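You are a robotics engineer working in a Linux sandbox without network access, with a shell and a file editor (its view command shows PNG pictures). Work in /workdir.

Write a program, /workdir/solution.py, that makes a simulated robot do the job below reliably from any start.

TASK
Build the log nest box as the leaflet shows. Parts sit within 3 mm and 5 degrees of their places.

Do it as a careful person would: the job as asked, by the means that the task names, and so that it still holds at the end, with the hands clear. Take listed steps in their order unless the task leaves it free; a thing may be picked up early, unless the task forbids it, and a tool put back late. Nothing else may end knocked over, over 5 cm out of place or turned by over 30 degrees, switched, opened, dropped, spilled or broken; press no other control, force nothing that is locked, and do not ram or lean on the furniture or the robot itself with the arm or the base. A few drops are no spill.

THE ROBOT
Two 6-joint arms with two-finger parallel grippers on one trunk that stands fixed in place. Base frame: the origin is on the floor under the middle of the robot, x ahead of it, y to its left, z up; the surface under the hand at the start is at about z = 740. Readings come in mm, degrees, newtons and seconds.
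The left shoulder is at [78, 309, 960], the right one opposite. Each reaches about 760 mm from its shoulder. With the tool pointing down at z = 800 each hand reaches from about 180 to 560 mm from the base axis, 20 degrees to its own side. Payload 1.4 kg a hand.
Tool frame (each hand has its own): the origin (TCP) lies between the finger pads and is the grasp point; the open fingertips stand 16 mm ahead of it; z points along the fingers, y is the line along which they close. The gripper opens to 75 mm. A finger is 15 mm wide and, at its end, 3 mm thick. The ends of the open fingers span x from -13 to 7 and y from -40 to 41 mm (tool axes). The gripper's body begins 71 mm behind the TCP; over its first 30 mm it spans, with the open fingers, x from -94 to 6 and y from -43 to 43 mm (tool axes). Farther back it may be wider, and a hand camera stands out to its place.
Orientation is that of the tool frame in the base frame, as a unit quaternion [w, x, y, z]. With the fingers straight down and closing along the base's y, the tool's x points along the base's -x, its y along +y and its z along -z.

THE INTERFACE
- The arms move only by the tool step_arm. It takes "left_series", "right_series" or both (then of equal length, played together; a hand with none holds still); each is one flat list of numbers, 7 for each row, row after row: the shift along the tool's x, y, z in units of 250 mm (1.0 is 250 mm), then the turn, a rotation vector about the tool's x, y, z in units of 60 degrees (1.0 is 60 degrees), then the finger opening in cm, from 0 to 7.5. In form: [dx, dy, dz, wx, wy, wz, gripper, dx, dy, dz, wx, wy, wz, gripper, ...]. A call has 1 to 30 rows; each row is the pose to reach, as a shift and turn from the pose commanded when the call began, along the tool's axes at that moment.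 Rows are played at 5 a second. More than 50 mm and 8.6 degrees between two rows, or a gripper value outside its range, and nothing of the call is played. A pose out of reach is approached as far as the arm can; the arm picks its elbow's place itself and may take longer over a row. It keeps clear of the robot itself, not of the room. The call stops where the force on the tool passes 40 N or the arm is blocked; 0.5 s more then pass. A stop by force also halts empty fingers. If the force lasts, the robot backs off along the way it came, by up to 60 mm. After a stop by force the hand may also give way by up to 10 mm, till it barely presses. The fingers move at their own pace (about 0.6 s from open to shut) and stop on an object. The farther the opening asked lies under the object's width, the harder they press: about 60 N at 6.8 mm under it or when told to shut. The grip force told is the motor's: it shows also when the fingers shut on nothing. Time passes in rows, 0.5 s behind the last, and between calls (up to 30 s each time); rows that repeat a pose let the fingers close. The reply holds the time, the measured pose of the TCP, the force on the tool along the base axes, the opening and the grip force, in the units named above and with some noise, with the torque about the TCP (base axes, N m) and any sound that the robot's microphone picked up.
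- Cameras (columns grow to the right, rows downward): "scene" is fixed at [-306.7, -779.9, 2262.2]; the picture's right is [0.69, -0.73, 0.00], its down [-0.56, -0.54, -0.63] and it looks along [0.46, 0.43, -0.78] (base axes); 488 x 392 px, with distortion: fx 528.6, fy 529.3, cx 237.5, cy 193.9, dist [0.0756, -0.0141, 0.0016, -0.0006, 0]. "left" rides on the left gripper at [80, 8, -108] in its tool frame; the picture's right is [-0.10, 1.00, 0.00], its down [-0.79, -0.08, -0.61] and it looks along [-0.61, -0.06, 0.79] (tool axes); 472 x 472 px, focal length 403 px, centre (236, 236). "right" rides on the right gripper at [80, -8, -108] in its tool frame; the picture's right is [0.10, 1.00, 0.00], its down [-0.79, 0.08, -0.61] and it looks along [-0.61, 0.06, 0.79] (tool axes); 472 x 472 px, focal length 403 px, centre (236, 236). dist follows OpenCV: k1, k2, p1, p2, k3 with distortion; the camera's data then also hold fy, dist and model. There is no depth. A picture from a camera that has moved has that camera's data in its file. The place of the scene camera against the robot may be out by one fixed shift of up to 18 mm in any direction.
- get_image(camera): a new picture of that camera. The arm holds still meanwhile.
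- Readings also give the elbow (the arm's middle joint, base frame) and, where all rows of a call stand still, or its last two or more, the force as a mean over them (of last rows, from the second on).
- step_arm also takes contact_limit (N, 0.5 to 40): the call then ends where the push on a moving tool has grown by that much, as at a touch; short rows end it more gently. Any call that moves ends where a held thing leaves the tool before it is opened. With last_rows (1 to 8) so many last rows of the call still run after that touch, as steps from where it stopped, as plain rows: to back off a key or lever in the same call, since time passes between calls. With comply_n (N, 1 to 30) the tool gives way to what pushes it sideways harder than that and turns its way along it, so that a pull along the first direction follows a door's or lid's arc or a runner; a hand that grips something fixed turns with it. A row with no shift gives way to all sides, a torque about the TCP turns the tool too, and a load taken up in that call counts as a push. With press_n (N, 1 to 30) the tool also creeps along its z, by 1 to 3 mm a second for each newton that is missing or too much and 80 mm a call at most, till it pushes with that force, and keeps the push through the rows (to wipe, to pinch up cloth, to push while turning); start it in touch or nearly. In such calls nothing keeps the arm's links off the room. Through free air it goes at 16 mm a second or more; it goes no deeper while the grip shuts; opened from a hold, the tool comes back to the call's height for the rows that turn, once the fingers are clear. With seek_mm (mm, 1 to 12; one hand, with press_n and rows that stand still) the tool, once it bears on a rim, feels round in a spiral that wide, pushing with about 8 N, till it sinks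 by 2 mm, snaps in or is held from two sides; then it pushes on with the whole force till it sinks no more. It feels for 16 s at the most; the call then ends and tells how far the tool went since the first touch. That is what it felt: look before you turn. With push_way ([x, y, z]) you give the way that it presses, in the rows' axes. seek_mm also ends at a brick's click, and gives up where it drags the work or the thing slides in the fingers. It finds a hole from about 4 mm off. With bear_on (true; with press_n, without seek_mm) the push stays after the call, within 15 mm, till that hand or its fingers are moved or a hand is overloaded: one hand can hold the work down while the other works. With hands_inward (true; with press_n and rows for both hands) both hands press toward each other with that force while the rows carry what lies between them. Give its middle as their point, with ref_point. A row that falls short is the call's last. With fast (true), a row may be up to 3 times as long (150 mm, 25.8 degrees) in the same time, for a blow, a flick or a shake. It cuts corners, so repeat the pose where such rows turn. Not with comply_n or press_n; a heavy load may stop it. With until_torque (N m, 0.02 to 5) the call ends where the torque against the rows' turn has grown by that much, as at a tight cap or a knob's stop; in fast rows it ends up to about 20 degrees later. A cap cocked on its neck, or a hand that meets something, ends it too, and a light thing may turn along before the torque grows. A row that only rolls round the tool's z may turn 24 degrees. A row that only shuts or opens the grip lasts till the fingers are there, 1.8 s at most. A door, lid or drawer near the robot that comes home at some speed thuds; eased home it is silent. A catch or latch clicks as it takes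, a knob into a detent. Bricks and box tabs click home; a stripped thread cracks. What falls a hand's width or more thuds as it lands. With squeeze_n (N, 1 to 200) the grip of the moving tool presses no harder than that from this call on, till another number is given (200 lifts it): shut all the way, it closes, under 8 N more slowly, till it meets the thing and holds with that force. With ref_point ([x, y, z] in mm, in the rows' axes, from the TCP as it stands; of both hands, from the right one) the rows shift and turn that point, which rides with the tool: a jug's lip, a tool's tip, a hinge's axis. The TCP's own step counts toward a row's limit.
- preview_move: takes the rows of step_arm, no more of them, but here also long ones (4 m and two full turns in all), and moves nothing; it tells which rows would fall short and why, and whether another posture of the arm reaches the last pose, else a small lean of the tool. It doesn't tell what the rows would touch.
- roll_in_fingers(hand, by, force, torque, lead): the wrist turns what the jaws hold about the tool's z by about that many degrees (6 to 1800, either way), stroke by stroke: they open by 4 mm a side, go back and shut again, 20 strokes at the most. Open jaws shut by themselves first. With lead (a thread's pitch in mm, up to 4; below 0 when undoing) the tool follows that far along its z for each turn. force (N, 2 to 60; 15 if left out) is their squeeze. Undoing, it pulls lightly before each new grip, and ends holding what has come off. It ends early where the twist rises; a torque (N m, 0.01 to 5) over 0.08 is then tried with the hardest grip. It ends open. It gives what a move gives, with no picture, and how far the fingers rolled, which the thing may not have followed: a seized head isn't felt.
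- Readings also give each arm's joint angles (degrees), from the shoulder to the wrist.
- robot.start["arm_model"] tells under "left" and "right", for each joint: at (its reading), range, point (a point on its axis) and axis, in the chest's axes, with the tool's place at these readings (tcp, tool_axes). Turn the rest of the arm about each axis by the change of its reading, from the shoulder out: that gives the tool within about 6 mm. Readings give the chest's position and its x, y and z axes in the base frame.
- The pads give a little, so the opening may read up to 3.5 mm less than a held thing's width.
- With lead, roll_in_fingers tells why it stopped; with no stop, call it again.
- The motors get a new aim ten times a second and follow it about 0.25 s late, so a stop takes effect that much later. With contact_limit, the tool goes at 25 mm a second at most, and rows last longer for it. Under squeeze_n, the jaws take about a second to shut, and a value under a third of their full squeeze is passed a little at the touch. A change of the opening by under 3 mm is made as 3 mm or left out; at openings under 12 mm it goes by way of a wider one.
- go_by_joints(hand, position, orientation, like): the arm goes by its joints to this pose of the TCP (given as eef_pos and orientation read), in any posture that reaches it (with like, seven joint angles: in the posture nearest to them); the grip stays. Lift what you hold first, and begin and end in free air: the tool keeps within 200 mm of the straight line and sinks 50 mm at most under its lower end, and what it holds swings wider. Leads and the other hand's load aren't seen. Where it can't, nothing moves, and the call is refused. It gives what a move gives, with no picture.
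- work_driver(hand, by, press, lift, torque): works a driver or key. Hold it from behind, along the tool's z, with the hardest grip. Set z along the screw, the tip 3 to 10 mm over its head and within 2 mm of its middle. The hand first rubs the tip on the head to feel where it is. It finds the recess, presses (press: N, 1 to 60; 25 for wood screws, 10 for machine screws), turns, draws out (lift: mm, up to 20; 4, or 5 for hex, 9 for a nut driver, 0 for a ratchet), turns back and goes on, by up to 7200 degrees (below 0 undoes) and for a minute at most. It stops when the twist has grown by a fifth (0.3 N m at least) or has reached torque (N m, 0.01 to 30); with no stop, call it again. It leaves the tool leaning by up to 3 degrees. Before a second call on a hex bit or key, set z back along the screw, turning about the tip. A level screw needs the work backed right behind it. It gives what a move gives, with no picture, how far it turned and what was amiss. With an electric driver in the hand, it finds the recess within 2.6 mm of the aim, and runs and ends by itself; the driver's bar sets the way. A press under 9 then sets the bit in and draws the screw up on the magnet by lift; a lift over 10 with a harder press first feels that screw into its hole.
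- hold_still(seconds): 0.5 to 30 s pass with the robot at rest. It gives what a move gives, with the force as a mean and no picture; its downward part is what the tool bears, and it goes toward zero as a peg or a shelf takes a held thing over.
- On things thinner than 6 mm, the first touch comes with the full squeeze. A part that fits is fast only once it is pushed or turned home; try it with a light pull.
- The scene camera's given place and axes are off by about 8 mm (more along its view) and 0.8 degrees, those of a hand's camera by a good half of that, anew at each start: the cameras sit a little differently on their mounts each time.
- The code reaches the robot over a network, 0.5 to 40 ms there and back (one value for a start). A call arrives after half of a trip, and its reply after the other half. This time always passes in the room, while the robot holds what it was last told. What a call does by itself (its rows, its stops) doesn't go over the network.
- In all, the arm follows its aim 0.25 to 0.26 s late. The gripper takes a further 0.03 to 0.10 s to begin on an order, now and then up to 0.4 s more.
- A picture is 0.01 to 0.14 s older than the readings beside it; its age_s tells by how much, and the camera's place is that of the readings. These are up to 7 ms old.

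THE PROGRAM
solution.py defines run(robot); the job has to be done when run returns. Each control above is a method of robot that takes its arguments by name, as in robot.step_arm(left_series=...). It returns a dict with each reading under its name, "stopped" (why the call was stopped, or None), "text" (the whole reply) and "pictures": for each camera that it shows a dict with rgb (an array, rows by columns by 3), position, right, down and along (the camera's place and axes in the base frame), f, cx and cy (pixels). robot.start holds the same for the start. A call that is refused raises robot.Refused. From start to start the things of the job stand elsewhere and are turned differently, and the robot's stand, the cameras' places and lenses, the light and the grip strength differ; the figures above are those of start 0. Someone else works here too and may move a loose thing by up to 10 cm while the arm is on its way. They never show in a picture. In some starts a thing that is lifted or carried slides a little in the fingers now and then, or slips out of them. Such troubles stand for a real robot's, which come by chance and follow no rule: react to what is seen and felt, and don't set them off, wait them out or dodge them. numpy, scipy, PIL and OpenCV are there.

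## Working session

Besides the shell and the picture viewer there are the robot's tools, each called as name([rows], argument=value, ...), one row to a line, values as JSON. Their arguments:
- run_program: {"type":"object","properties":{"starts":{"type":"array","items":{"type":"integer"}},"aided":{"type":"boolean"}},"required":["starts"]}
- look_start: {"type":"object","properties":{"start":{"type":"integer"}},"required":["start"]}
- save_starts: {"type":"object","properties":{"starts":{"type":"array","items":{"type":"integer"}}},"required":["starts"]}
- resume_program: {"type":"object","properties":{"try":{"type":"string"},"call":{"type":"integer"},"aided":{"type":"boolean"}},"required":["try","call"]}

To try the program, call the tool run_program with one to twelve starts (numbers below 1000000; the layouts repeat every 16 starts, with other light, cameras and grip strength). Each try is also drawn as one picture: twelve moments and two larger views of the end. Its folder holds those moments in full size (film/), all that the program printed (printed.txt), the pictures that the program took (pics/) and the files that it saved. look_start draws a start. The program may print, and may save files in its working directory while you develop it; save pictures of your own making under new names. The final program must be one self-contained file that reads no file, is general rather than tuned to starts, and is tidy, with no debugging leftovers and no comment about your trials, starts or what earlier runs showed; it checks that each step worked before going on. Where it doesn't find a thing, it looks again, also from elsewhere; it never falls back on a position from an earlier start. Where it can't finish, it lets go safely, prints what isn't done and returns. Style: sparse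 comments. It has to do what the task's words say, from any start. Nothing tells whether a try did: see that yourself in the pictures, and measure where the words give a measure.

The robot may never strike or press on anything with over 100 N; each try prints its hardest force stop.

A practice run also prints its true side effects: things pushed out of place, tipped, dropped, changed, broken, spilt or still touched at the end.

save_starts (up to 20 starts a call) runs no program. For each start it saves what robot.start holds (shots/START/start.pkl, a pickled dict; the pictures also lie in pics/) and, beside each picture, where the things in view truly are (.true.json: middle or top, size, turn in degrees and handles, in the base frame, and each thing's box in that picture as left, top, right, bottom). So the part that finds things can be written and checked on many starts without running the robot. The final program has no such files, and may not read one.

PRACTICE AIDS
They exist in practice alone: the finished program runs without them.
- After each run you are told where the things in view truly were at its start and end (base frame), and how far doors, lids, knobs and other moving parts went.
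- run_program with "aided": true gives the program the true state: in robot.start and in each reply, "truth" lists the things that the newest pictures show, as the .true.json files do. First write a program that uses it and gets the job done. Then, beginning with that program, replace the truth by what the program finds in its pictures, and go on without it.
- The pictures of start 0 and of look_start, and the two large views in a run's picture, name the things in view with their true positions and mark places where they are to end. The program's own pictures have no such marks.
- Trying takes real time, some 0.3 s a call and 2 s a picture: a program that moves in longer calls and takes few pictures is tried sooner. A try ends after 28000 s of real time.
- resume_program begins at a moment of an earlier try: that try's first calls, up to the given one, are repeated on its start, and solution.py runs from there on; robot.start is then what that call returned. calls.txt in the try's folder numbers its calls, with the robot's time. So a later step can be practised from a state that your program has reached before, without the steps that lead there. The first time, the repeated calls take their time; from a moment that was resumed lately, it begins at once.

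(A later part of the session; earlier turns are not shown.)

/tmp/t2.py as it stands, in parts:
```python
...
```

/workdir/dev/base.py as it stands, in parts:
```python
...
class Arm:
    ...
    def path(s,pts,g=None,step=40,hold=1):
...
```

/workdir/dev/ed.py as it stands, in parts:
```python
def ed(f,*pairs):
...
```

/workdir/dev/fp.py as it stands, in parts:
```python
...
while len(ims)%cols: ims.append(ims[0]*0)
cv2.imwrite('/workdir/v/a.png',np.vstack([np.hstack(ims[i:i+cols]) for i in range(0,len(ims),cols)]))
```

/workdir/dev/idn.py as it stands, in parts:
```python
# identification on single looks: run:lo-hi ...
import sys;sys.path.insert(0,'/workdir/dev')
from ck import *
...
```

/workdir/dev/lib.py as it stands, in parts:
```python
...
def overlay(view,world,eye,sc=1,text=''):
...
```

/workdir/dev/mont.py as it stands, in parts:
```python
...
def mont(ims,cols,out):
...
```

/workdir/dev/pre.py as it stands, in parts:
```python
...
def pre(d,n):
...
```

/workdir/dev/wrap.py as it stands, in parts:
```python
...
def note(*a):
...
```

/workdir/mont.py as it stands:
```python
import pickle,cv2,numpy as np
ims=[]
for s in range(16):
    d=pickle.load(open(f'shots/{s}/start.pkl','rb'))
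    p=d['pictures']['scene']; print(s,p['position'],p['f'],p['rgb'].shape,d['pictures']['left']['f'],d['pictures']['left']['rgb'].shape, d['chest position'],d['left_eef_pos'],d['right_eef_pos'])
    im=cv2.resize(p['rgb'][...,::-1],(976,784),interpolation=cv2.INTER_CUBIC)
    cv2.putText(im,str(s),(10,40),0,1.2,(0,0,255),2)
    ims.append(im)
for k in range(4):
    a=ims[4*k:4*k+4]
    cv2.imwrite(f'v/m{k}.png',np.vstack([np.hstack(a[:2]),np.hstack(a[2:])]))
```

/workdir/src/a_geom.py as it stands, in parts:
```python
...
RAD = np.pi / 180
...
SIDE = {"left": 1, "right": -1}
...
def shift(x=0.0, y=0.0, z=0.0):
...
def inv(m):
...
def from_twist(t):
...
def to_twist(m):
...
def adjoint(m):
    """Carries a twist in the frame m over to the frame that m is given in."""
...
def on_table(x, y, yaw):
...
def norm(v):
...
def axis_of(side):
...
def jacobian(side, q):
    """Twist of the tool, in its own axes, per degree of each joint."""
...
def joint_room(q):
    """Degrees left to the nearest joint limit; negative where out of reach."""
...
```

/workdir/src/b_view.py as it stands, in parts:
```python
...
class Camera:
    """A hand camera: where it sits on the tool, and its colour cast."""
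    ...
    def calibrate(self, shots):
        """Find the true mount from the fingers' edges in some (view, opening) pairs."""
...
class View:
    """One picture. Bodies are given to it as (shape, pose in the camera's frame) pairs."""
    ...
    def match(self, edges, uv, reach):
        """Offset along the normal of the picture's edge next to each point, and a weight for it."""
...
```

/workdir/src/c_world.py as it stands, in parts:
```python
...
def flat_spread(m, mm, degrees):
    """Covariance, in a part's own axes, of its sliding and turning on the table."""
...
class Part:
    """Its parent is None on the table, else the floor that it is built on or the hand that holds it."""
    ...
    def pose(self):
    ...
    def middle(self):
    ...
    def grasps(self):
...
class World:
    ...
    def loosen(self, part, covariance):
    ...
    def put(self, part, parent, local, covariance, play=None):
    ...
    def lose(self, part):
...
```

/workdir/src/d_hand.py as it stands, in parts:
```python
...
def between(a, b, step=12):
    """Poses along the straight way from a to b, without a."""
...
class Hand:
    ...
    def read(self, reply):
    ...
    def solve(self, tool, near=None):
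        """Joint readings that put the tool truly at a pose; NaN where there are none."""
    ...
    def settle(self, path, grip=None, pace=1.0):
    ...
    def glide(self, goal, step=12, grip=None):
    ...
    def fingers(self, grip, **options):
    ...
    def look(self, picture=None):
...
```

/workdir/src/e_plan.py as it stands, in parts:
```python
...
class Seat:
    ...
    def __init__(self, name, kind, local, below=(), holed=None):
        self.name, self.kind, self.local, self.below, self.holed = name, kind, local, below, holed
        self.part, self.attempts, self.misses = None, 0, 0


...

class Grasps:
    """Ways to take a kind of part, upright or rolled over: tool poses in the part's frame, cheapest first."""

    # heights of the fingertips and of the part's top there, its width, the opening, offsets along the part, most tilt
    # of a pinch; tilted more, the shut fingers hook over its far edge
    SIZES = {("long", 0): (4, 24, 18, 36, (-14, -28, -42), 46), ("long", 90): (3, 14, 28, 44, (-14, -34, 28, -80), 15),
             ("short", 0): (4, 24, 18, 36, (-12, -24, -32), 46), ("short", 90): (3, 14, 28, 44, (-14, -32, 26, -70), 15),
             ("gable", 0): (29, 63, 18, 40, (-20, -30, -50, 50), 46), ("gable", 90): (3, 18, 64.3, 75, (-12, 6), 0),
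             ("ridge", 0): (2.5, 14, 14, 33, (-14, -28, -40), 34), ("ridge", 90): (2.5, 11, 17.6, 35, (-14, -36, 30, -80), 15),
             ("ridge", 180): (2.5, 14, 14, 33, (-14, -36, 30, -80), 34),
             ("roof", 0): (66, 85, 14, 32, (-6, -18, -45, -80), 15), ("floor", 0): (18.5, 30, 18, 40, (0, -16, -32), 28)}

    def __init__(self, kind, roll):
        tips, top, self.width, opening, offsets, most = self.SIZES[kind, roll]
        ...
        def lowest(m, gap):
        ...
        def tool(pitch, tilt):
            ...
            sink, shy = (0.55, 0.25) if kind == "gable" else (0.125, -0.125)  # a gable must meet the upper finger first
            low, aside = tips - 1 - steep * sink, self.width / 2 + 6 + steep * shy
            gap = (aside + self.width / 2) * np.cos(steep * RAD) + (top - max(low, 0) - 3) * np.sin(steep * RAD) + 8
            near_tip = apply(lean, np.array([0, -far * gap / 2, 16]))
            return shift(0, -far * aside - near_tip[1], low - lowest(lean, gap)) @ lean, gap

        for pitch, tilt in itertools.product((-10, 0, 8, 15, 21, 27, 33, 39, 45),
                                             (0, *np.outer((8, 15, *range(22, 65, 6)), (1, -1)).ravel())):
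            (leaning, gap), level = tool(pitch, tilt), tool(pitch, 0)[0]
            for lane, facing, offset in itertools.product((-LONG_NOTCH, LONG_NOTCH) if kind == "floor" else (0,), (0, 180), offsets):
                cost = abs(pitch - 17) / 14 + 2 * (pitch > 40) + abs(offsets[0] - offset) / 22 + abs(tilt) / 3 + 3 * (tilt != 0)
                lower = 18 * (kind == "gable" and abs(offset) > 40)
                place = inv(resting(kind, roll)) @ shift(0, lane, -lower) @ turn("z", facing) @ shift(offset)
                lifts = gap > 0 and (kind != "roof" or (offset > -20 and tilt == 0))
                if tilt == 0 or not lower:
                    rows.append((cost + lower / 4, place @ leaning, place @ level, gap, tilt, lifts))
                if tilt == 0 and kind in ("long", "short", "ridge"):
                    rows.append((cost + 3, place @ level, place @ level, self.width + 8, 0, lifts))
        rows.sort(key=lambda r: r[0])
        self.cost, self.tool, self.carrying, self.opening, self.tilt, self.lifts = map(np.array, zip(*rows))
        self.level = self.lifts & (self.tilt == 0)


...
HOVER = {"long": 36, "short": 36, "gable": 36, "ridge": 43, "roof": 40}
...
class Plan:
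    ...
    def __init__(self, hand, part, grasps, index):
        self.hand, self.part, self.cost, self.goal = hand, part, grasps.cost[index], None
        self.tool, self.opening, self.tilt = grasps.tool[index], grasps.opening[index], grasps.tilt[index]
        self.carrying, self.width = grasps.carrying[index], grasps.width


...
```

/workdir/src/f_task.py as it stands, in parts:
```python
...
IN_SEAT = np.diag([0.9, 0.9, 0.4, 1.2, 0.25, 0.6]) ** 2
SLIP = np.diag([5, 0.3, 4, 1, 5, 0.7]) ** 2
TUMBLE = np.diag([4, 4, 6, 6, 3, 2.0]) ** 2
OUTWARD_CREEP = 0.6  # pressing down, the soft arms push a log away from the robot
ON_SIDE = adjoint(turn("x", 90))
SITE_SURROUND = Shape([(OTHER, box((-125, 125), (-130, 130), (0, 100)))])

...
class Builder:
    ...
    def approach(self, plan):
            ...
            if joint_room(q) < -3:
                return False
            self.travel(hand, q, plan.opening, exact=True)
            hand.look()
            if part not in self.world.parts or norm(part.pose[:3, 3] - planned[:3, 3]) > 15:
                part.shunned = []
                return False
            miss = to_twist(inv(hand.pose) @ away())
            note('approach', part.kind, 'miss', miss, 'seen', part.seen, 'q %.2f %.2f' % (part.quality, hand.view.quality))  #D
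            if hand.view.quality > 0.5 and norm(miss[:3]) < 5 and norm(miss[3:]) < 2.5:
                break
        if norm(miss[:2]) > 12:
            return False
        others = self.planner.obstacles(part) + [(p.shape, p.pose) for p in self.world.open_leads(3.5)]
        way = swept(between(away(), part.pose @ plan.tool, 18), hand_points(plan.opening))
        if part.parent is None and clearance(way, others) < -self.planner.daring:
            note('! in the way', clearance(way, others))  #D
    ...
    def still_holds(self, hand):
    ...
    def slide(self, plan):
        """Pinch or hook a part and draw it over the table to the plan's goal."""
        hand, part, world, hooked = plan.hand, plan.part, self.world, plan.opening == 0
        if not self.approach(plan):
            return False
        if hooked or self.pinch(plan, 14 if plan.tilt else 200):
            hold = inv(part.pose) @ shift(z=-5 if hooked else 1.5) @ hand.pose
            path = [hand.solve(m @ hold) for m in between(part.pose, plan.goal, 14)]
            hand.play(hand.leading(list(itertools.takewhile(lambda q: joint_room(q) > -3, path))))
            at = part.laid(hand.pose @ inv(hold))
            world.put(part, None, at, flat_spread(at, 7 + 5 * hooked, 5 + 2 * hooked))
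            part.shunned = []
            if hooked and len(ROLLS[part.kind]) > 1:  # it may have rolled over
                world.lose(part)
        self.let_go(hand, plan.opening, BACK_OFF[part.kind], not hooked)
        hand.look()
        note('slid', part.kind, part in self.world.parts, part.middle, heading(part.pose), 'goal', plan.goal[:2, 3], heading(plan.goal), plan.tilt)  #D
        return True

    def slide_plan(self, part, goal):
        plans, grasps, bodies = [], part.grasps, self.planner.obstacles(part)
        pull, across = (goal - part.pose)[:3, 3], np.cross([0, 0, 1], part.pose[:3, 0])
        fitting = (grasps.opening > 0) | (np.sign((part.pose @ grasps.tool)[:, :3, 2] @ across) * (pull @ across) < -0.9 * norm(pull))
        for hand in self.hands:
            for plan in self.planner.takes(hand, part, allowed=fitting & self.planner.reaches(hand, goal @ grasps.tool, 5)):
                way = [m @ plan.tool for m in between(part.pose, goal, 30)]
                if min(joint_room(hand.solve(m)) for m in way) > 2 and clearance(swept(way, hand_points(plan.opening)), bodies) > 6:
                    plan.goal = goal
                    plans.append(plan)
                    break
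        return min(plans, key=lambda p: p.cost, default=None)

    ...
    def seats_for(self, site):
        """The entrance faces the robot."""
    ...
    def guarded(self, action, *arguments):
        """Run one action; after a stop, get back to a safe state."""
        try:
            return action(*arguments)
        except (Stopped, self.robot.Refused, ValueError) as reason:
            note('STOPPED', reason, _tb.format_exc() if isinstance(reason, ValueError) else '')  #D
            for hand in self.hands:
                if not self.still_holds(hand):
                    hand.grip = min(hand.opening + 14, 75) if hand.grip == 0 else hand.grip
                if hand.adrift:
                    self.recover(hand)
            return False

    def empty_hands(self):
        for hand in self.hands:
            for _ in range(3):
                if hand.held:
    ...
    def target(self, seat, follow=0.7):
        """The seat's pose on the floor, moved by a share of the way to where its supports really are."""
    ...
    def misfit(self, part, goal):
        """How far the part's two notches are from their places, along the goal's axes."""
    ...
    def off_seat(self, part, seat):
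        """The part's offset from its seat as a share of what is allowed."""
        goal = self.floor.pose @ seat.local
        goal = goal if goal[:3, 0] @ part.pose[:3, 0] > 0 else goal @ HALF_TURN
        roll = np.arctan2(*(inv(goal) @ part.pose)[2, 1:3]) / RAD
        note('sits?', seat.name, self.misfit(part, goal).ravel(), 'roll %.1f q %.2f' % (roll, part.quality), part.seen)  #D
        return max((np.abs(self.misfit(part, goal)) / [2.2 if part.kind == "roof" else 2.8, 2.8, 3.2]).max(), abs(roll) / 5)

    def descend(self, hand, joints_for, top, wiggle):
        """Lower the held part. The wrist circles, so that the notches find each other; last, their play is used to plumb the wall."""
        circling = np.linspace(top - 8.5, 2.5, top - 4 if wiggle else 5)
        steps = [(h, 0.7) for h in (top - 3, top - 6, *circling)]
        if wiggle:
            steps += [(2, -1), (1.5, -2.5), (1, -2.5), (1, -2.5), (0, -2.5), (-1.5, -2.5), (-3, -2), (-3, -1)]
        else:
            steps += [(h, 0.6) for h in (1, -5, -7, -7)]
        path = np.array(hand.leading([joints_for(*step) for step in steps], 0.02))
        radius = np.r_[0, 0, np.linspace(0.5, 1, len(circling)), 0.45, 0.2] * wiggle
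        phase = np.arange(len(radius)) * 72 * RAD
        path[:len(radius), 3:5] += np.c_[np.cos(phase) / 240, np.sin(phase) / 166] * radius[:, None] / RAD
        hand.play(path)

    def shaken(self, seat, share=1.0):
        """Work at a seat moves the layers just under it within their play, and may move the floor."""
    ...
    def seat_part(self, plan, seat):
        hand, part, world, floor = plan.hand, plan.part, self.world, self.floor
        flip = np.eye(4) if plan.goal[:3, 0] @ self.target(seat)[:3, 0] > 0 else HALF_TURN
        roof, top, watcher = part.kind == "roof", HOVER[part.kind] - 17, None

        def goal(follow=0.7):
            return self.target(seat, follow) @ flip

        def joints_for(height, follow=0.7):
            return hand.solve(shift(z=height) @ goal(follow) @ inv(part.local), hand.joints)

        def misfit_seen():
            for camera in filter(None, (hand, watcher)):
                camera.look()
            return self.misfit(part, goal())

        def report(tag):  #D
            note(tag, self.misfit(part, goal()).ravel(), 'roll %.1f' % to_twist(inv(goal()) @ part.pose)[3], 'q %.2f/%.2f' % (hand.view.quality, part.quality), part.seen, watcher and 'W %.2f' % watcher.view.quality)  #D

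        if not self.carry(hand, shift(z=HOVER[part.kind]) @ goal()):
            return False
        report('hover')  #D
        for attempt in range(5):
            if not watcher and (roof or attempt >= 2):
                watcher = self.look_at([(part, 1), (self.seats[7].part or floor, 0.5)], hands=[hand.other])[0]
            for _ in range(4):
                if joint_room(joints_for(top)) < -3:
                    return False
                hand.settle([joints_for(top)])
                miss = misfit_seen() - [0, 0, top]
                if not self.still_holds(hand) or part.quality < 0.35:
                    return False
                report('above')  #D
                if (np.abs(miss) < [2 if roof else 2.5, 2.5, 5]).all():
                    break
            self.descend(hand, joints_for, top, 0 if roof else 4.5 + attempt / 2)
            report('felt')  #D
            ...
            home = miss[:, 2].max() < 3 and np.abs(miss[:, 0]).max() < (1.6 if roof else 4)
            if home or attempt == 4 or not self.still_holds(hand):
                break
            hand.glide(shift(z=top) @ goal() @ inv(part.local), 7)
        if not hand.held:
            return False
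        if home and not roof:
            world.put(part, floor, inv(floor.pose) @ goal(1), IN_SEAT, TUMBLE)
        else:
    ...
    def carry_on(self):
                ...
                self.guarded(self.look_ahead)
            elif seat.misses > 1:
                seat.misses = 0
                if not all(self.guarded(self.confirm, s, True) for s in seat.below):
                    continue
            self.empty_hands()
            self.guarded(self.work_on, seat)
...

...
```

```bash
cd /workdir && cat > dev/fake.py <<'EOF'
import sys;sys.path.insert(0,'/workdir/dev')
from lib import *
import lib
class Fake:
    """pictures of a final run with the readings that their files give"""
    def __init__(s,d):
        calls=[l.split() for l in open(d+'/calls.txt')];gi=[int(c[0]) for c in calls if c[3]=='get_image']
        s.files=dict(zip(gi,[p for p in sorted(glob.glob(d+'/pics/*.png')) if '/000_' not in p]));s.d=d
        s.start={'pictures':{}}
        for h in SIDE:
            r,p=s.load(d+'/pics/000_%s.png'%h,75);s.start.update(r);s.start['pictures'][h]=p
    def load(s,f,opening):
        h=f[:-4].split('_')[-1];p=json.load(open(f[:-4]+'.json'));p['rgb']=cv2.imread(f)[...,::-1].copy()
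        R=Rotation.from_matrix(np.array([p['right'],p['down'],p['along']]).T).as_matrix()
        t=pose(R,p['position'])@inv(Camera(SIDE[h]).drawing)
        return {h+'_orientation':np.roll(Rotation.from_matrix(t[:3,:3]).as_quat(),1),h+'_eef_pos':t[:3,3],h+'_gripper_width':opening},p
    def hand(s,n): return s.files[n][:-4].split('_')[-1]
def setup(d):
    F=Fake(d);b=Builder(F);H={h.name:h for h in b.hands}
    def goto(n,opening):
        h=H[F.hand(n)];r,p=F.load(F.files[n],opening);h.read(r);h.aim=h.joints-h.sag;h.lag*=0;return h,p
    for name,h in H.items():
        n=min(k for k in F.files if F.hand(k)==name);_,p=goto(n,75)
        h.camera.calibrate([(View(q,h.camera,75),75) for q in (F.start['pictures'][name],p)])
    return F,b,H,goto
EOF
cat > /tmp/t3.py <<'EOF'
import sys;sys.path.insert(0,'/workdir/dev')
from fake import *
lib.note=lambda *a:None
F,b,H,goto=setup('runs/020_start110');w=b.world
for n in sorted(F.files)[:8]:
    h,p=goto(n,75 if n in (4,13) else 0);h.look(p);h.joints=h.home
print([(p.kind,p.middle.round()) for p in w.parts if p.kind in('floor','roof','gable')])
for p in list(w.parts):
    if p.kind!='roof': w.lose(p)
fl=Part('floor',on_table(390,64,-90));w.put(fl,None,fl.local,flat_spread(fl.local,6,1.5));b.floor=fl;b.seats=b.seats_for(fl.pose)
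for s in b.seats[:14]:
    s.part=Part(s.kind,s.local);s.part.seat=s;w.put(s.part,fl,s.local,IN_SEAT*2)
w.find_new=lambda *a:None
ims=[]
for n,o in ((406,0),(408,75),(359,31)):
    h,p=goto(n,o)
    for k in range(3): h.look(p)
    print(n,h.view.quality);ims.append(overlay(h.view,w,h.view.eye,1,str(n)));h.joints=h.home
seat=b.seats[14];h,p=goto(384,17.5);g=Part('gable',np.eye(4))
m=inv(h.pose)@shift(z=7)@b.target(seat);print('guess',to_twist(m),np.arcsin(m[0,2])/RAD)
# centre between the pads
y=m[:3,1]*np.sign(m[1,1]);ax=np.cross(y,[0,1,0]);m=from_twist(np.r_[0,0,0,ax/RAD])@m;m[1,3]=0
w.put(g,h,m,np.diag([6,1,6,2,5,2])**2,SLIP);h.held=g
for rep in range(2):
  for n in (367,369,371,374,376,381,382,384,385,388,389,391,392,395,396,398,399):
    h,p=goto(n,17.5 if F.hand(n)=='left' else 75)
    if n<380: H['right'].joints=H['right'].home
    h.look(p);goal=b.target(seat,1)
    if rep: print(n,h.name,'q %.2f %.2f'%(h.view.quality,g.quality),b.misfit(g,goal).ravel().round(1),'roll %.1f'%to_twist(inv(goal)@g.pose)[3],to_twist(inv(m)@g.local).round(1))
    if rep and n in(371,384,385): ims.append(overlay(h.view,w,h.view.eye,1,str(n)))
print('seat',to_twist(inv(fl.pose@seat.local)@b.target(seat,1)),b.target(seat)[:3,:2].T)
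mont(ims,3,'/workdir/v/a.png')
EOF
python3 /tmp/t3.py
```

```text
[('floor', array([428., 104., 755.])), ('gable', array([547., 484., 772.])), ('roof', array([ 540., -222.,  782.]))]
406 0.7035398230088495
408 0.717948717948718
359 0.80625
guess [  -8.28   -3.29   50.19   -0.26 -162.99   -2.34] -16.987033142749507
367 left q 0.85 0.87 [ 0.9  0.  31.2  0.8 -1.5 32.2] roll -0.8 [ 1.4 -0.1 -0.7 -0.1 -3.  -0.1]
369 left q 0.84 0.85 [-1.7 -2.  17.3 -1.8 -3.  18.6] roll -0.3 [ 1.3 -0.2 -0.7 -0.1 -2.9  0.2]
371 left q 0.82 0.95 [2.8 4.2 4.3 2.7 3.4 7.5] roll 0.9 [ 1.5 -0.2 -0.7 -0.3 -3.  -0.1]
374 left q 0.85 0.81 [ 1.8  1.2 18.7  1.8  0.1 20.7] roll -0.2 [ 1.5 -0.2 -0.7 -0.4 -3.  -0.1]
376 left q 0.82 0.90 [3.  3.2 3.4 2.9 2.  6.4] roll 0.8 [ 1.5 -0.2 -0.7 -0.4 -3.  -0.1]
381 left q 0.86 0.87 [ 2.1  1.4 15.8  2.1  1.1 19.1] roll -0.4 [ 1.5 -0.2 -0.7 -0.4 -3.  -0.1]
382 right q 0.90 0.94 [-1.8  2.1 18.3 -1.8  1.2 18.4] roll -0.2 [-2.6  0.3  0.1 -0.1 -1.3 -0.3]
384 left q 0.88 0.88 [2.3 3.  4.  2.2 3.  7.9] roll 1.4 [ 1.4 -0.  -0.8 -0.2 -3.  -0.1]
385 right q 0.90 0.86 [-1.   3.4  6.  -1.   3.   7.2] roll 1.4 [-1.9  0.2 -0.2 -0.2 -1.6 -0.3]
388 left q 0.86 0.85 [ 0.4 -1.3 14.2  0.4 -1.3 14.4] roll -0.2 [ 0.2 -0.  -0.7 -0.1 -1.7 -0. ]
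389 right q 0.92 0.90 [ 0.2 -1.5 14.4  0.2 -2.  14.8] roll -0.3 [ 0.1 -0.4 -0.6 -0.2 -1.8 -0.3]
391 left q 0.84 0.92 [1.5 2.5 5.2 1.5 2.5 6.8] roll 1.4 [ 0.2 -0.4 -0.6 -0.3 -1.7 -0.3]
392 right q 0.87 0.89 [1.4 2.5 5.4 1.4 2.5 7.1] roll 1.4 [ 0.2 -0.4 -0.6 -0.3 -1.8 -0.3]
395 left q 0.86 0.92 [ 0.8  0.8 19.9  0.8  0.7 20.4] roll 0.1 [ 0.2 -0.4 -0.6 -0.3 -1.8 -0.3]
396 right q 0.91 0.95 [ 0.6  0.8 20.2  0.6  0.6 20.8] roll 0.1 [ 0.2 -0.4 -0.6 -0.3 -1.8 -0.3]
398 left q 0.84 0.91 [1.6 3.2 5.2 1.6 2.9 7.1] roll 1.4 [ 0.2 -0.5 -0.6 -0.3 -1.8 -0.3]
399 right q 0.88 0.92 [1.5 3.2 5.4 1.5 2.9 7.4] roll 1.4 [ 0.2 -0.5 -0.6 -0.3 -1.9 -0.3]
seat [ 0.74  0.91  0.   -0.    0.   -0.04] [[ 0.01 -1.    0.  ]
 [ 1.    0.01 -0.  ]]
```

View /workdir/v/a.png

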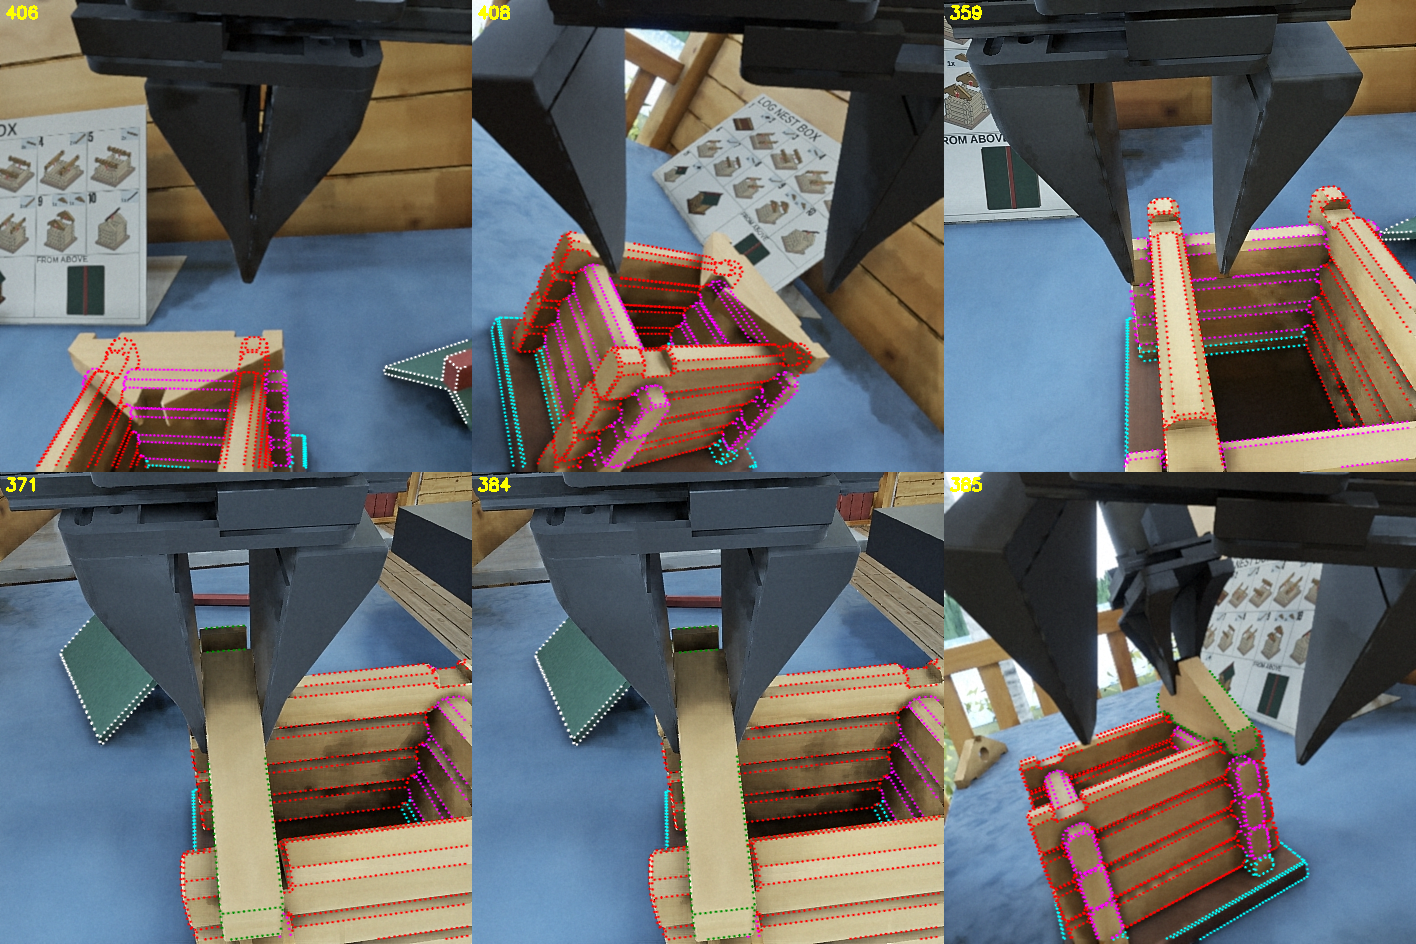

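```bash
cd /workdir && cat > dev/stuck.py <<'EOF'
# where parts stick after a failed descent, along/across, signed toward "outward" from the arm
import sys;sys.path.insert(0,'/workdir/dev')
from pre import *
import re
rows=[]
for d in sys.argv[1:]:
    if not os.path.isdir(d+'/pre'): continue
    for l in open(d+'/notes.txt'):
        m=re.match(r'(\d+) --- (.*) plans [1-9]',l)
        if m: cur=m.group(2);k=0
        m=re.match(r'(\d+) down \[(.*?)\] roll (\S+)',l)
        if m:
            k+=1;v=np.array(m.group(2).split(),float).reshape(2,3)
            if v[:,2].max()>3 and 'roof' not in cur:
                try: h,_=pre(d,int(m.group(1)))
                except Exception as e: continue
                h=h if h.held else h.other
                if not h.held: continue
                P=h.held.pose;out=(P[:3,3]-axis_of(h.side))*[1,1,0];out/=norm(out);o=out@P[:3,:3]
                J=adjoint(inv(P)@h.pose)@jacobian(h.side,h.joints)
                print('%-12s %-5s %-13s #%d along %5.1f across %5.1f %5.1f z %4.1f %4.1f | out %.1f %.1f | J4 slope %.2f'%(d[5:],m.group(1),cur,k,v[0,0]*np.sign(o[0]),*v[:,1]*np.sign(o[1]),*v[:,2],abs(o[0]),abs(o[1]),J[2,3]/(J[:3,3]@o)))
EOF
python3 dev/stuck.py runs/01[679]* | sort -k3,3 -s | cut -c1-130
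```

```text
016_start20  86    long log 2    #1 along   1.4 across   1.2   1.0 z  7.5  7.9 | out 0.8 0.6 | J4 slope 0.09
016_start20  93    long log 2    #2 along  -2.6 across  -0.3   0.5 z  7.8  7.6 | out 0.8 0.6 | J4 slope 0.09
017_start26  67    long log 1    #1 along  -2.5 across   1.7   1.3 z  7.2  7.6 | out 0.8 0.6 | J4 slope 0.09
017_start26  90    long log 2    #1 along  -2.1 across   0.2  -0.2 z  6.9  7.2 | out 0.9 0.4 | J4 slope 0.11
017_start32  77    long log 1    #1 along  -1.1 across   3.3   2.9 z  7.5  7.7 | out 0.8 0.7 | J4 slope 0.10
016_start24  443   holed gable   #1 along   3.5 across  -0.6  -0.2 z  9.3  6.9 | out 0.7 0.7 | J4 slope 0.09
017_start22  372   holed gable   #1 along   0.5 across   1.8   2.0 z  8.0  6.4 | out 0.8 0.6 | J4 slope 0.02
017_start28  360   holed gable   #1 along   1.2 across   2.3   2.2 z  8.2  6.1 | out 0.8 0.6 | J4 slope 0.08
017_start36  382   holed gable   #1 along   4.9 across   0.9   0.8 z  9.5  7.7 | out 0.6 0.8 | J4 slope 0.08
016_start16  172   long log 4    #1 along   2.7 across   1.9   0.8 z  7.4  6.7 | out 0.9 0.5 | J4 slope 0.12
016_start16  177   long log 4    #2 along  -0.5 across   3.9   3.2 z  6.9  6.5 | out 0.9 0.5 | J4 slope 0.12
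016_start16  186   long log 4    #3 along   0.7 across   0.7   0.2 z  5.1  3.7 | out 0.9 0.5 | J4 slope 0.13
016_start16  193   long log 4    #4 along   0.3 across   3.4   3.2 z  6.4  6.1 | out 0.9 0.5 | J4 slope 0.12
016_start16  367   long log 8    #1 along  -2.1 across  -0.9  -1.1 z  5.7  6.1 | out 0.9 0.5 | J4 slope 0.10
016_start17  150   long log 3    #1 along   0.7 across   3.6   3.0 z  8.5  7.8 | out 0.7 0.7 | J4 slope 0.09
016_start17  219   long log 5    #1 along   0.7 across   3.5   2.7 z  7.3  7.0 | out 0.7 0.7 | J4 slope 0.09
016_start18  361   long log 7    #1 along   0.1 across   0.6   0.5 z  5.2  4.2 | out 0.8 0.7 | J4 slope 0.11
016_start19  273   long log 6    #1 along   0.7 across   2.0   2.6 z  5.5  6.1 | out 0.9 0.5 | J4 slope 0.12
016_start21  238   long log 5    #1 along   0.1 across   2.0   1.5 z  6.7  6.9 | out 0.7 0.7 | J4 slope 0.09
016_start23  153   long log 2    #1 along   1.3 across   0.2   0.6 z  7.3  7.8 | out 0.8 0.6 | J4 slope 0.10
016_start24  206   long log 3    #1 along   1.8 across  -0.1  -0.4 z  6.3  6.7 | out 0.9 0.4 | J4 slope 0.12
016_start24  388   long log 8    #1 along  -0.4 across   3.3   3.0 z  6.9  6.1 | out 0.8 0.6 | J4 slope 0.10
016_start25  146   long log 2    #1 along  -0.3 across   2.9   3.5 z  7.2  6.8 | out 0.8 0.6 | J4 slope 0.10
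016_start31  151   long log 3    #1 along   1.0 across   3.2   3.8 z  6.8  7.2 | out 0.8 0.6 | J4 slope 0.10
016_start31  156   long log 3    #2 along  -0.0 across   3.6   4.2 z  7.0  7.3 | out 0.8 0.6 | J4 slope 0.10
016_start31  361   long log 8    #1 along   1.1 across   2.7   3.1 z  6.4  6.8 | out 0.9 0.5 | J4 slope 0.12
017_start22  186   long log 4    #1 along   0.4 across   0.3   0.1 z  5.6  3.9 | out 0.8 0.6 | J4 slope 0.12
017_start39  362   long log 7    #1 along   0.5 across   0.5   1.1 z  3.6  5.5 | out 0.7 0.7 | J4 slope 0.10
017_start55  397   long log 8    #1 along   2.5 across   0.3   0.3 z  6.9  7.4 | out 0.8 0.6 | J4 slope 0.16
019_start65  215   long log 3    #1 along  10.1 across  13.8  15.1 z 15.8 30.4 | out 0.7 0.7 | J4 slope 0.03
019_start66  132   long log 1    #1 along  -0.7 across   3.2   4.0 z  7.3  7.0 | out 0.6 0.8 | J4 slope 0.08
019_start66  266   long log 5    #1 along  -0.8 across   3.0   4.6 z  7.1  7.2 | out 0.6 0.8 | J4 slope 0.07
019_start70  454   long log 6    #1 along  -1.7 across   2.1   2.4 z  4.2  4.8 | out 0.8 0.7 | J4 slope 0.09
019_start70  459   long log 6    #2 along   0.0 across   2.4   2.6 z  3.9  4.7 | out 0.8 0.7 | J4 slope 0.10
019_start70  468   long log 6    #3 along   0.2 across   1.5   1.3 z  4.0  3.8 | out 0.8 0.6 | J4 slope 0.10
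019_start70  475   long log 6    #4 along   1.3 across   3.5   3.1 z  4.6  3.8 | out 0.8 0.7 | J4 slope 0.10
019_start70  482   long log 6    #5 along   1.5 across   2.7   1.5 z  3.9  3.5 | out 0.8 0.6 | J4 slope 0.10
019_start70  816   long log 5    #1 along   5.5 across   0.8   1.2 z  8.5 24.5 | out 0.7 0.8 | J4 slope 0.14
019_start79  284   long log 5    #1 along   1.8 across   1.5   2.0 z  7.3  8.0 | out 0.8 0.6 | J4 slope 0.10
016_start31  382   plain gable   #1 along   4.2 across   3.9   4.1 z  5.7  6.2 | out 0.5 0.9 | J4 slope 0.12
017_start26  336   plain gable   #1 along   1.5 across   2.8   2.3 z  8.2  7.3 | out 0.7 0.8 | J4 slope 0.32
017_start26  341   plain gable   #2 along   0.9 across   3.6   2.8 z  7.5  7.2 | out 0.7 0.8 | J4 slope 0.32
017_start27  400   plain gable   #1 along   1.8 across   1.1   2.0 z  5.1  6.7 | out 0.5 0.8 | J4 slope 0.07
017_start39  439   plain gable   #1 along  -0.3 across   5.7   3.9 z  8.0  7.4 | out 0.6 0.8 | J4 slope 0.19
017_start47  403   plain gable   #1 along  -0.5 across   3.8   3.6 z  7.6  7.3 | out 0.5 0.9 | J4 slope 0.13
019_start66  556   plain gable   #1 along   3.0 across   3.8   3.9 z  7.3  4.7 | out 0.7 0.7 | J4 slope 0.10
019_start79  487   plain gable   #1 along  -0.1 across   0.3   1.8 z  4.9  6.5 | out 0.5 0.9 | J4 slope 0.18
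019_start79  492   plain gable   #2 along   2.9 across   3.8   3.8 z  5.3  7.5 | out 0.5 0.9 | J4 slope 0.17
016_start24  465   ridge log     #1 along   0.5 across   0.8   0.2 z  7.9  7.4 | out 0.9 0.5 | J4 slope 0.11
017_start30  388   ridge log     #1 along   1.6 across   0.9   0.6 z  4.9  8.1 | out 0.7 0.7 | J4 slope 0.15
017_start40  452   ridge log     #1 along   0.7 across   0.6   0.6 z  8.7  2.2 | out 0.8 0.6 | J4 slope 0.09
017_start47  441   ridge log     #1 along  -2.5 across   0.7   0.3 z  7.2  7.2 | out 0.8 0.6 | J4 slope 0.11
019_start66  686   ridge log     #1 along   0.5 across   3.4   2.6 z 13.2 13.6 | out 0.7 0.7 | J4 slope 0.10
016_start19  213   short log 4   #1 along   1.8 across   2.9   2.5 z  6.6  6.7 | out 0.8 0.6 | J4 slope 0.00
016_start19  218   short log 4   #2 along   1.2 across   2.5   2.6 z  6.8  6.6 | out 0.8 0.6 | J4 slope 0.00
016_start19  227   short log 4   #3 along  -0.3 across   4.8   5.0 z  6.7  6.6 | out 0.8 0.6 | J4 slope 0.00
016_start19  234   short log 4   #4 along  -0.3 across   4.8   4.8 z  7.3  6.8 | out 0.8 0.6 | J4 slope 0.00
016_start19  296   short log 5   #1 along  -0.6 across   5.1   5.2 z  6.9  7.4 | out 0.7 0.7 | J4 slope 0.14
016_start21  188   short log 3   #1 along  -0.4 across   2.7   2.7 z  5.8  6.4 | out 0.5 0.8 | J4 slope 0.07
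016_start21  193   short log 3   #2 along   0.6 across   2.7   2.9 z  6.2  6.5 | out 0.5 0.8 | J4 slope 0.07
016_start21  280   short log 5   #1 along   1.8 across   2.5   2.6 z  6.6  6.3 | out 0.5 0.8 | J4 slope 0.07
016_start23  238   short log 3   #1 along  -1.0 across   3.9   4.4 z  7.9  7.6 | out 0.5 0.9 | J4 slope 0.06
017_start28  209   short log 3   #1 along  -0.7 across   2.9   3.2 z  6.7  6.7 | out 0.5 0.8 | J4 slope 0.06
017_start29  251   short log 5   #1 along  -0.2 across   4.2   4.8 z  7.1  7.7 | out 0.6 0.8 | J4 slope 0.17
017_start36  124   short log 2   #1 along   0.4 across   3.6   3.4 z  7.0  7.1 | out 0.7 0.7 | J4 slope 0.08
017_start47  270   short log 5   #1 along  -0.1 across   0.2   0.9 z  3.5  3.7 | out 0.6 0.8 | J4 slope 0.24
017_start55  240   short log 3   #1 along   0.8 across   2.8   3.2 z  6.9  6.9 | out 0.5 0.8 | J4 slope 0.06
019_start69  168   short log 1   #1 along   4.4 across   2.0   1.5 z 16.7 24.3 | out 0.6 0.8 | J4 slope 0.07
019_start69  179   short log 1   #2 along   5.7 across   1.1   4.0 z  6.8 20.4 | out 0.5 0.8 | J4 slope 0.12
019_start69  197   short log 1   #3 along   6.3 across   2.3   4.9 z  9.6 24.9 | out 0.6 0.8 | J4 slope 0.32
019_start69  213   short log 1   #4 along   3.0 across   5.0   5.0 z 29.2 25.6 | out 0.6 0.8 | J4 slope 0.48
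019_start69  229   short log 1   #5 along   7.4 across   3.9   4.9 z 10.7 29.0 | out 0.6 0.8 | J4 slope 0.51
019_start70  602   short log 3   #1 along   2.5 across   1.1   0.9 z 12.3 14.4 | out 0.5 0.8 | J4 slope 0.06
019_start70  607   short log 3   #2 along   1.8 across   1.1   0.4 z 12.3 14.2 | out 0.5 0.8 | J4 slope 0.06
019_start70  616   short log 3   #3 along   1.9 across   1.5   0.2 z 12.6 14.5 | out 0.5 0.8 | J4 slope 0.06
019_start70  623   short log 3   #4 along   1.8 across   1.1   0.3 z 12.7 14.7 | out 0.5 0.8 | J4 slope 0.06
019_start70  630   short log 3   #5 along   1.4 across   0.8   0.7 z 12.7 14.4 | out 0.5 0.8 | J4 slope 0.06
019_start73  235   short log 3   #1 along   1.0 across   3.8   3.1 z  6.3  6.3 | out 0.6 0.8 | J4 slope 0.07
019_start73  255   short log 4   #1 along  -1.7 across  -1.7  -1.4 z  6.1  6.4 | out 0.7 0.7 | J4 slope -0.22
019_start74  231   short log 3   #1 along  -0.5 across   3.4   4.0 z  6.8  6.7 | out 0.5 0.9 | J4 slope 0.07
019_start76  320   short log 5   #1 along  -1.0 across   2.6   2.8 z  6.6  6.6 | out 0.6 0.8 | J4 slope 0.07
```

```bash
cd /workdir && cat /tmp/inj.py; cat > /tmp/e.py <<'EOF'
import sys;sys.path.insert(0,'/workdir/dev')
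from ed import ed
ed('f_task.py','''    def descend(self, hand, joints_for, top, wiggle):
''','''    def descend(self, hand, joints_for, top, wiggle, short):
''','''        circling = np.linspace(top - 8.5, 2.5, top - 4 if wiggle else 5)
        steps = [(h, 0.7) for h in (top - 3, top - 6, *circling)]
        if wiggle:
            steps += [(2, -1), (1.5, -2.5), (1, -2.5), (1, -2.5), (0, -2.5), (-1.5, -2.5), (-3, -2), (-3, -1)]
''','''        circling = np.linspace(top - 8.5, 2.5, top - 4 if wiggle else 5)
        circling = np.linspace(top - 8.5, 2.5, len(circling) * globals().get('SLOW', 1))  #D
        steps = [(h, 0.7, short) for h in (top - 3, top - 6, *circling)]
        if wiggle:
            steps += [(2, -1, 0.6 * short), (1.5, -2.5, 0.3 * short), *((h, -2.5) for h in (1, 1, 0, -1.5)), (-3, -2), (-3, -1)]
''','''        roof, top, watcher = part.kind == "roof", HOVER[part.kind] - 17, None

        def goal(follow=0.7):
            return self.target(seat, follow) @ flip

        def joints_for(height, follow=0.7):
            return hand.solve(shift(z=height) @ goal(follow) @ inv(part.local), hand.joints)

        def misfit_seen():
            for camera in filter(None, (hand, watcher)):
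                camera.look()
            return self.misfit(part, goal())
''','''        roof, top, watcher = part.kind == "roof", HOVER[part.kind] - 17, None
        inward = (axis_of(hand.side) - plan.goal[:3, 3])[:2]

        def goal(follow=0.7, short=0):
            return shift(*inward * short / norm(inward)) @ self.target(seat, follow) @ flip

        def joints_for(height, *aim):
            return hand.solve(shift(z=height) @ goal(*aim) @ inv(part.local), hand.joints)

        def misfit_seen(*aim):
            for camera in filter(None, (hand, watcher)):
                camera.look()
            return self.misfit(part, goal(*aim))
''','''        for attempt in range(5):
            if not watcher''','''        'TRIAL' in globals() and TRIAL(self, hand, seat, part, goal, joints_for, top)  #D
        for attempt, short in enumerate([0] * 5 if roof else AIM_SHORT):
            if not watcher''','''                hand.settle([joints_for(top)])
                miss = misfit_seen() - [0, 0, top]
''','''                hand.settle([joints_for(top, 0.7, short)])
                miss = misfit_seen(0.7, short) - [0, 0, top]
''','''top, 0 if roof else 4.5 + attempt / 2)''','''top, 0 if roof else 4.5 + attempt / 2, short)''',
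'''            if home or attempt == 4 or not self.still_holds(hand):
                break
            hand.glide(shift(z=top) @ goal() @ inv(part.local), 7)
        if not hand.held:
            return False
''','''            if not self.still_holds(hand):
                return False
            if home or attempt == 4 and seat.misses > 1:
                break
            hand.glide(shift(z=top + 20 * (attempt == 4)) @ goal() @ inv(part.local), 7)
        else:
            seat.misses += 1
            return False
''','''            elif seat.misses > 1:
                seat.misses = 0
                if not all(self.guarded(self.confirm, s, True) for s in seat.below):
                    continue
''','''            elif seat.misses > seat.checks:
                seat.checks = seat.misses + 1
                if not all(self.guarded(self.confirm, s, True) for s in seat.below):
                    continue
''','''OUTWARD_CREEP = 0.6  # pressing down, the soft arms push a log away from the robot
''','''OUTWARD_CREEP = 0.6  # pressing down, the soft arms push a log away from the robot
AIM_SHORT = (1.5, 3, 4.5, 0, 3)  # so each try at a seat is aimed somewhat nearer
''','''            hold = inv(part.pose) @ shift(z=-5 if hooked else 1.5) @ hand.pose
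            path = [hand.solve(m @ hold) for m in between(part.pose, plan.goal, 14)]
''','''            hold = inv(part.pose) @ shift(z=-plan.sink if hooked else 1.5) @ hand.pose
            path = [hand.solve(m @ hold) for m in [part.pose] * 2 * int(hooked) + between(part.pose, plan.goal, 14)]
''','''        """Pinch or hook a part and draw it over the table to the plan's goal."""''','''        """Pinch, hook or press on a part and draw it over the table to the plan's goal."""''',
'''        fitting = (grasps.opening > 0) | (np.sign(''','''        fitting = (grasps.sink != HOOK_SINK) | (np.sign(''')
ed('e_plan.py','''        self.part, self.attempts, self.misses = None, 0, 0
''','''        self.part, self.attempts, self.misses, self.checks = None, 0, 0, 1
''','''class Grasps:
''','''HOOK_SINK, PRESS_SINK = 5, 18  # how far shut fingers bear down, behind a part or on top of it


class Grasps:
''','''    # of a pinch; tilted more, the shut fingers hook over its far edge
''','''    # of a pinch; tilted more, the shut fingers hook over its far edge or press on it
''','''                    rows.append((cost + lower / 4, place @ leaning, place @ level, gap, tilt, lifts))
                if tilt == 0 and kind in ("long", "short", "ridge"):
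                    rows.append((cost + 3, place @ level, place @ level, self.width + 8, 0, lifts))
''','''                    rows.append((cost + lower / 4, place @ leaning, place @ level, gap, tilt, lifts, HOOK_SINK * (gap == 0)))
                if tilt == 0 and kind in ("long", "short", "ridge"):
                    rows.append((cost + 3, place @ level, place @ level, self.width + 8, 0, lifts, 0))
                if roll and abs(tilt) > 45:
                    rows.append((cost + 8, place @ pressing, place @ level, 0, tilt, False, PRESS_SINK))
''','''            (leaning, gap), level = tool(pitch, tilt), tool(pitch, 0)[0]
''','''            (leaning, gap), level = tool(pitch, tilt), tool(pitch, 0)[0]
            pressing = pose(leaning[:3, :3]) @ shift(z=-14)
            pressing = shift(z=top + 4 - lowest(pressing, 0)) @ pressing
''','''self.tilt, self.lifts = map(''','''self.tilt, self.lifts, self.sink = map(''',
'''        self.carrying, self.width = grasps.carrying[index], grasps.width
''','''        self.carrying, self.width, self.sink = grasps.carrying[index], grasps.width, grasps.sink[index]
''')
EOF
python3 /tmp/e.py && python3 /tmp/t2.py | sed 's/np.float64//g;s/array//g' | grep " 90 "
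```

```text
# injected drops
_S=int(_os.getcwd().split('start')[-1]);_R=np.random.default_rng(_S)
_names=['long log %d'%k for k in range(1,9)]+['short log %d'%k for k in range(1,7)]
_INJ=set(_R.choice(_names,2,replace=False))|{_R.choice(['plain gable','holed gable','ridge log'])}
_sp=Builder.seat_part
def _seat_part(self,plan,seat):
    if seat.name in _INJ:
        _INJ.discard(seat.name);hand=plan.hand
        a=_R.uniform(-1.2,1.2)+hand.side*np.pi/2;r=_R.uniform(15,130)
        goal=shift(r*np.cos(a),r*np.sin(a),HOVER[plan.part.kind]+_R.uniform(12,30))@plan.goal@turn('z',_R.uniform(-20,20))
        if self.carry(hand,goal):
            note('INJECT',seat.name,'r %.0f'%r);hand.fingers(45);hand.fingers(0)
            if not self.still_holds(hand): return False
    return _sp(self,plan,seat)
Builder.seat_part=_seat_part
730 70 88 90 ('slide', 'left', 46, (0.0), ([633., 241.])) 0.1
739 70 88 90 ('slide', 'left', 46, (0.0), ([641., 241.])) 0.1
745 70 88 90 ('slide', 'left', 46, (0.0), ([646., 241.])) 0.1
755 70 88 90 ('slide', 'left', 52, (0.0), ([592., 188.])) 0.1
770 70 88 90 ('slide', 'left', 58, (0.0), ([606., 187.])) 0.0
785 70 88 90 ('slide', 'left', 58, (0.0), ([590., 128.])) 0.0
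739 70 80 90 ('slide', 'left', 46, (0.0), ([641., 243.])) 0.1
739 70 100 90 ('slide', 'left', 46, (0.0), ([577., 186.])) 0.1
739 70 60 90 ('slide', 'left', 46, (0.0), ([643., 247.])) 0.1
739 70 120 90 ('slide', 'left', 46, (0.0), ([643., 233.])) 0.3
739 30 88 90 ('slide', 'left', 46, (0.0), ([650., 205.])) 0.1
```

```bash
cd /workdir && cat > /tmp/inj2.py <<'EOF'

# extra seating trials, far logs pushed away, gables toppled
_S=int(_os.getcwd().split('start')[-1]);_R=np.random.default_rng(_S);_DONE=set()
def TRIAL(self,hand,seat,part,goal,joints_for,top):
    global SLOW
    if seat.name in _DONE or part.kind=='roof': return
    _DONE.add(seat.name)
    for k in range({'gable':8,'ridge':5}.get(part.kind,2 if _S%16 in (0,4,7,11,15) else 3)):
        short=_R.choice([-2,0,2,4,6]);SLOW=int(_R.choice([1,2]))
        if joint_room(joints_for(top,0.7,short))<-3: break
        hand.settle([joints_for(top,0.7,short)])
        if k%3==0:
            hand.look()
            if not self.still_holds(hand): break
            if np.abs((self.misfit(part,goal(0.7,short))-[0,0,top])[:,:2]).max()>2.5: hand.settle([joints_for(top,0.7,short)])
        above=self.misfit(part,goal(0.7,short))-[0,0,top]
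        self.descend(hand,joints_for,top,4.5,short)
        note('TRIAL',part.kind,short,SLOW,'above',above.ravel(),'felt',self.misfit(part,goal()).ravel())
        self.shaken(seat,0.5);self.world.loosen(part,np.diag([0.2,0.05,0.2,0.1,0.3,0.1])**2)
        hand.glide(shift(z=top)@goal()@inv(part.local),7)
    SLOW=1
_pinch=Builder.pinch
def _inj_pinch(self,plan,force=200):
    hand,part=plan.hand,plan.part
    if part.parent is None and not part.roll:
        key=(part.kind,int(part.middle[1]>180))
        if abs(plan.tilt)>=28 and part.middle[0]>650 and key not in _DONE and (part.kind=='long' or _S%16==7):
            _DONE.add(key);note('INJECT push',part.kind,part.middle);at=hand.pose
            hand.glide(at@shift(z=-30));hand.fingers(0)
            out=np.cross([0,0,1],part.pose[:3,0]);out*=np.sign(out@at[:3,2])
            hand.glide(shift(*out[:2]*8,6)@at,7)
            return False
        if part.kind=='gable' and plan.tilt==0 and 'topple' not in _DONE and _S%16 not in (0,4,7,11,15) and self.seats and self.seats[13].part:
            _DONE.add('topple');note('INJECT topple',part.middle)
            out=part.pose[:3,1]*_R.choice([-1,1])
            hand.glide(shift(z=20)@hand.pose,7,75);hand.glide(shift(*out[:2]*58,0)@hand.pose,12);hand.glide(shift(z=30)@hand.pose,12)
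            return False
    return _pinch(self,plan,force)
Builder.pinch=_inj_pinch
EOF
python3 mk.py - /tmp/inj2.py && cp -r src old/src_021 && sed -n '/def seat_part/,/def confirm/p' src/f_task.py
```

```text
    def seat_part(self, plan, seat):
        hand, part, world, floor = plan.hand, plan.part, self.world, self.floor
        flip = np.eye(4) if plan.goal[:3, 0] @ self.target(seat)[:3, 0] > 0 else HALF_TURN
        roof, top, watcher = part.kind == "roof", HOVER[part.kind] - 17, None
        inward = (axis_of(hand.side) - plan.goal[:3, 3])[:2]

        def goal(follow=0.7, short=0):
            return shift(*inward * short / norm(inward)) @ self.target(seat, follow) @ flip

        def joints_for(height, *aim):
            return hand.solve(shift(z=height) @ goal(*aim) @ inv(part.local), hand.joints)

        def misfit_seen(*aim):
            for camera in filter(None, (hand, watcher)):
                camera.look()
            return self.misfit(part, goal(*aim))

        def report(tag):  #D
            note(tag, self.misfit(part, goal()).ravel(), 'roll %.1f' % to_twist(inv(goal()) @ part.pose)[3], 'q %.2f/%.2f' % (hand.view.quality, part.quality), part.seen, watcher and 'W %.2f' % watcher.view.quality)  #D

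        if not self.carry(hand, shift(z=HOVER[part.kind]) @ goal()):
            return False
        report('hover')  #D
        'TRIAL' in globals() and TRIAL(self, hand, seat, part, goal, joints_for, top)  #D
        for attempt, short in enumerate([0] * 5 if roof else AIM_SHORT):
            if not watcher and (roof or attempt >= 2):
                watcher = self.look_at([(part, 1), (self.seats[7].part or floor, 0.5)], hands=[hand.other])[0]
            for _ in range(4):
                if joint_room(joints_for(top)) < -3:
                    return False
                hand.settle([joints_for(top, 0.7, short)])
                miss = misfit_seen(0.7, short) - [0, 0, top]
                if not self.still_holds(hand) or part.quality < 0.35:
                    return False
                report('above')  #D
                if (np.abs(miss) < [2 if roof else 2.5, 2.5, 5]).all():
                    break
            self.descend(hand, joints_for, top, 0 if roof else 4.5 + attempt / 2, short)
            report('felt')  #D
            self.shaken(seat)
            world.loosen(part, np.diag([0.2, 0.05, 0.2, 0.1, 0.3, 0.1]) ** 2)
            miss = misfit_seen()
            report('down')  #D
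            home = miss[:, 2].max() < 3 and np.abs(miss[:, 0]).max() < (1.6 if roof else 4)
            if not self.still_holds(hand):
                return False
            if home or attempt == 4 and seat.misses > 1:
                break
            hand.glide(shift(z=top + 20 * (attempt == 4)) @ goal() @ inv(part.local), 7)
        else:
            seat.misses += 1
            return False
        if home and not roof:
            world.put(part, floor, inv(floor.pose) @ goal(1), IN_SEAT, TUMBLE)
        else:
            world.put(part, floor, inv(floor.pose) @ part.pose, TUMBLE / 9, TUMBLE)
        seat.part, part.seat, seat.misses = part, seat, seat.misses + 1
        self.let_go(hand, plan.width + 13, 50)
        self.shaken(seat, 0.5)
        misfit_seen()
        report('released')  #D
        return self.confirm(seat, doubt=not home)

    def confirm(self, seat, doubt):
```

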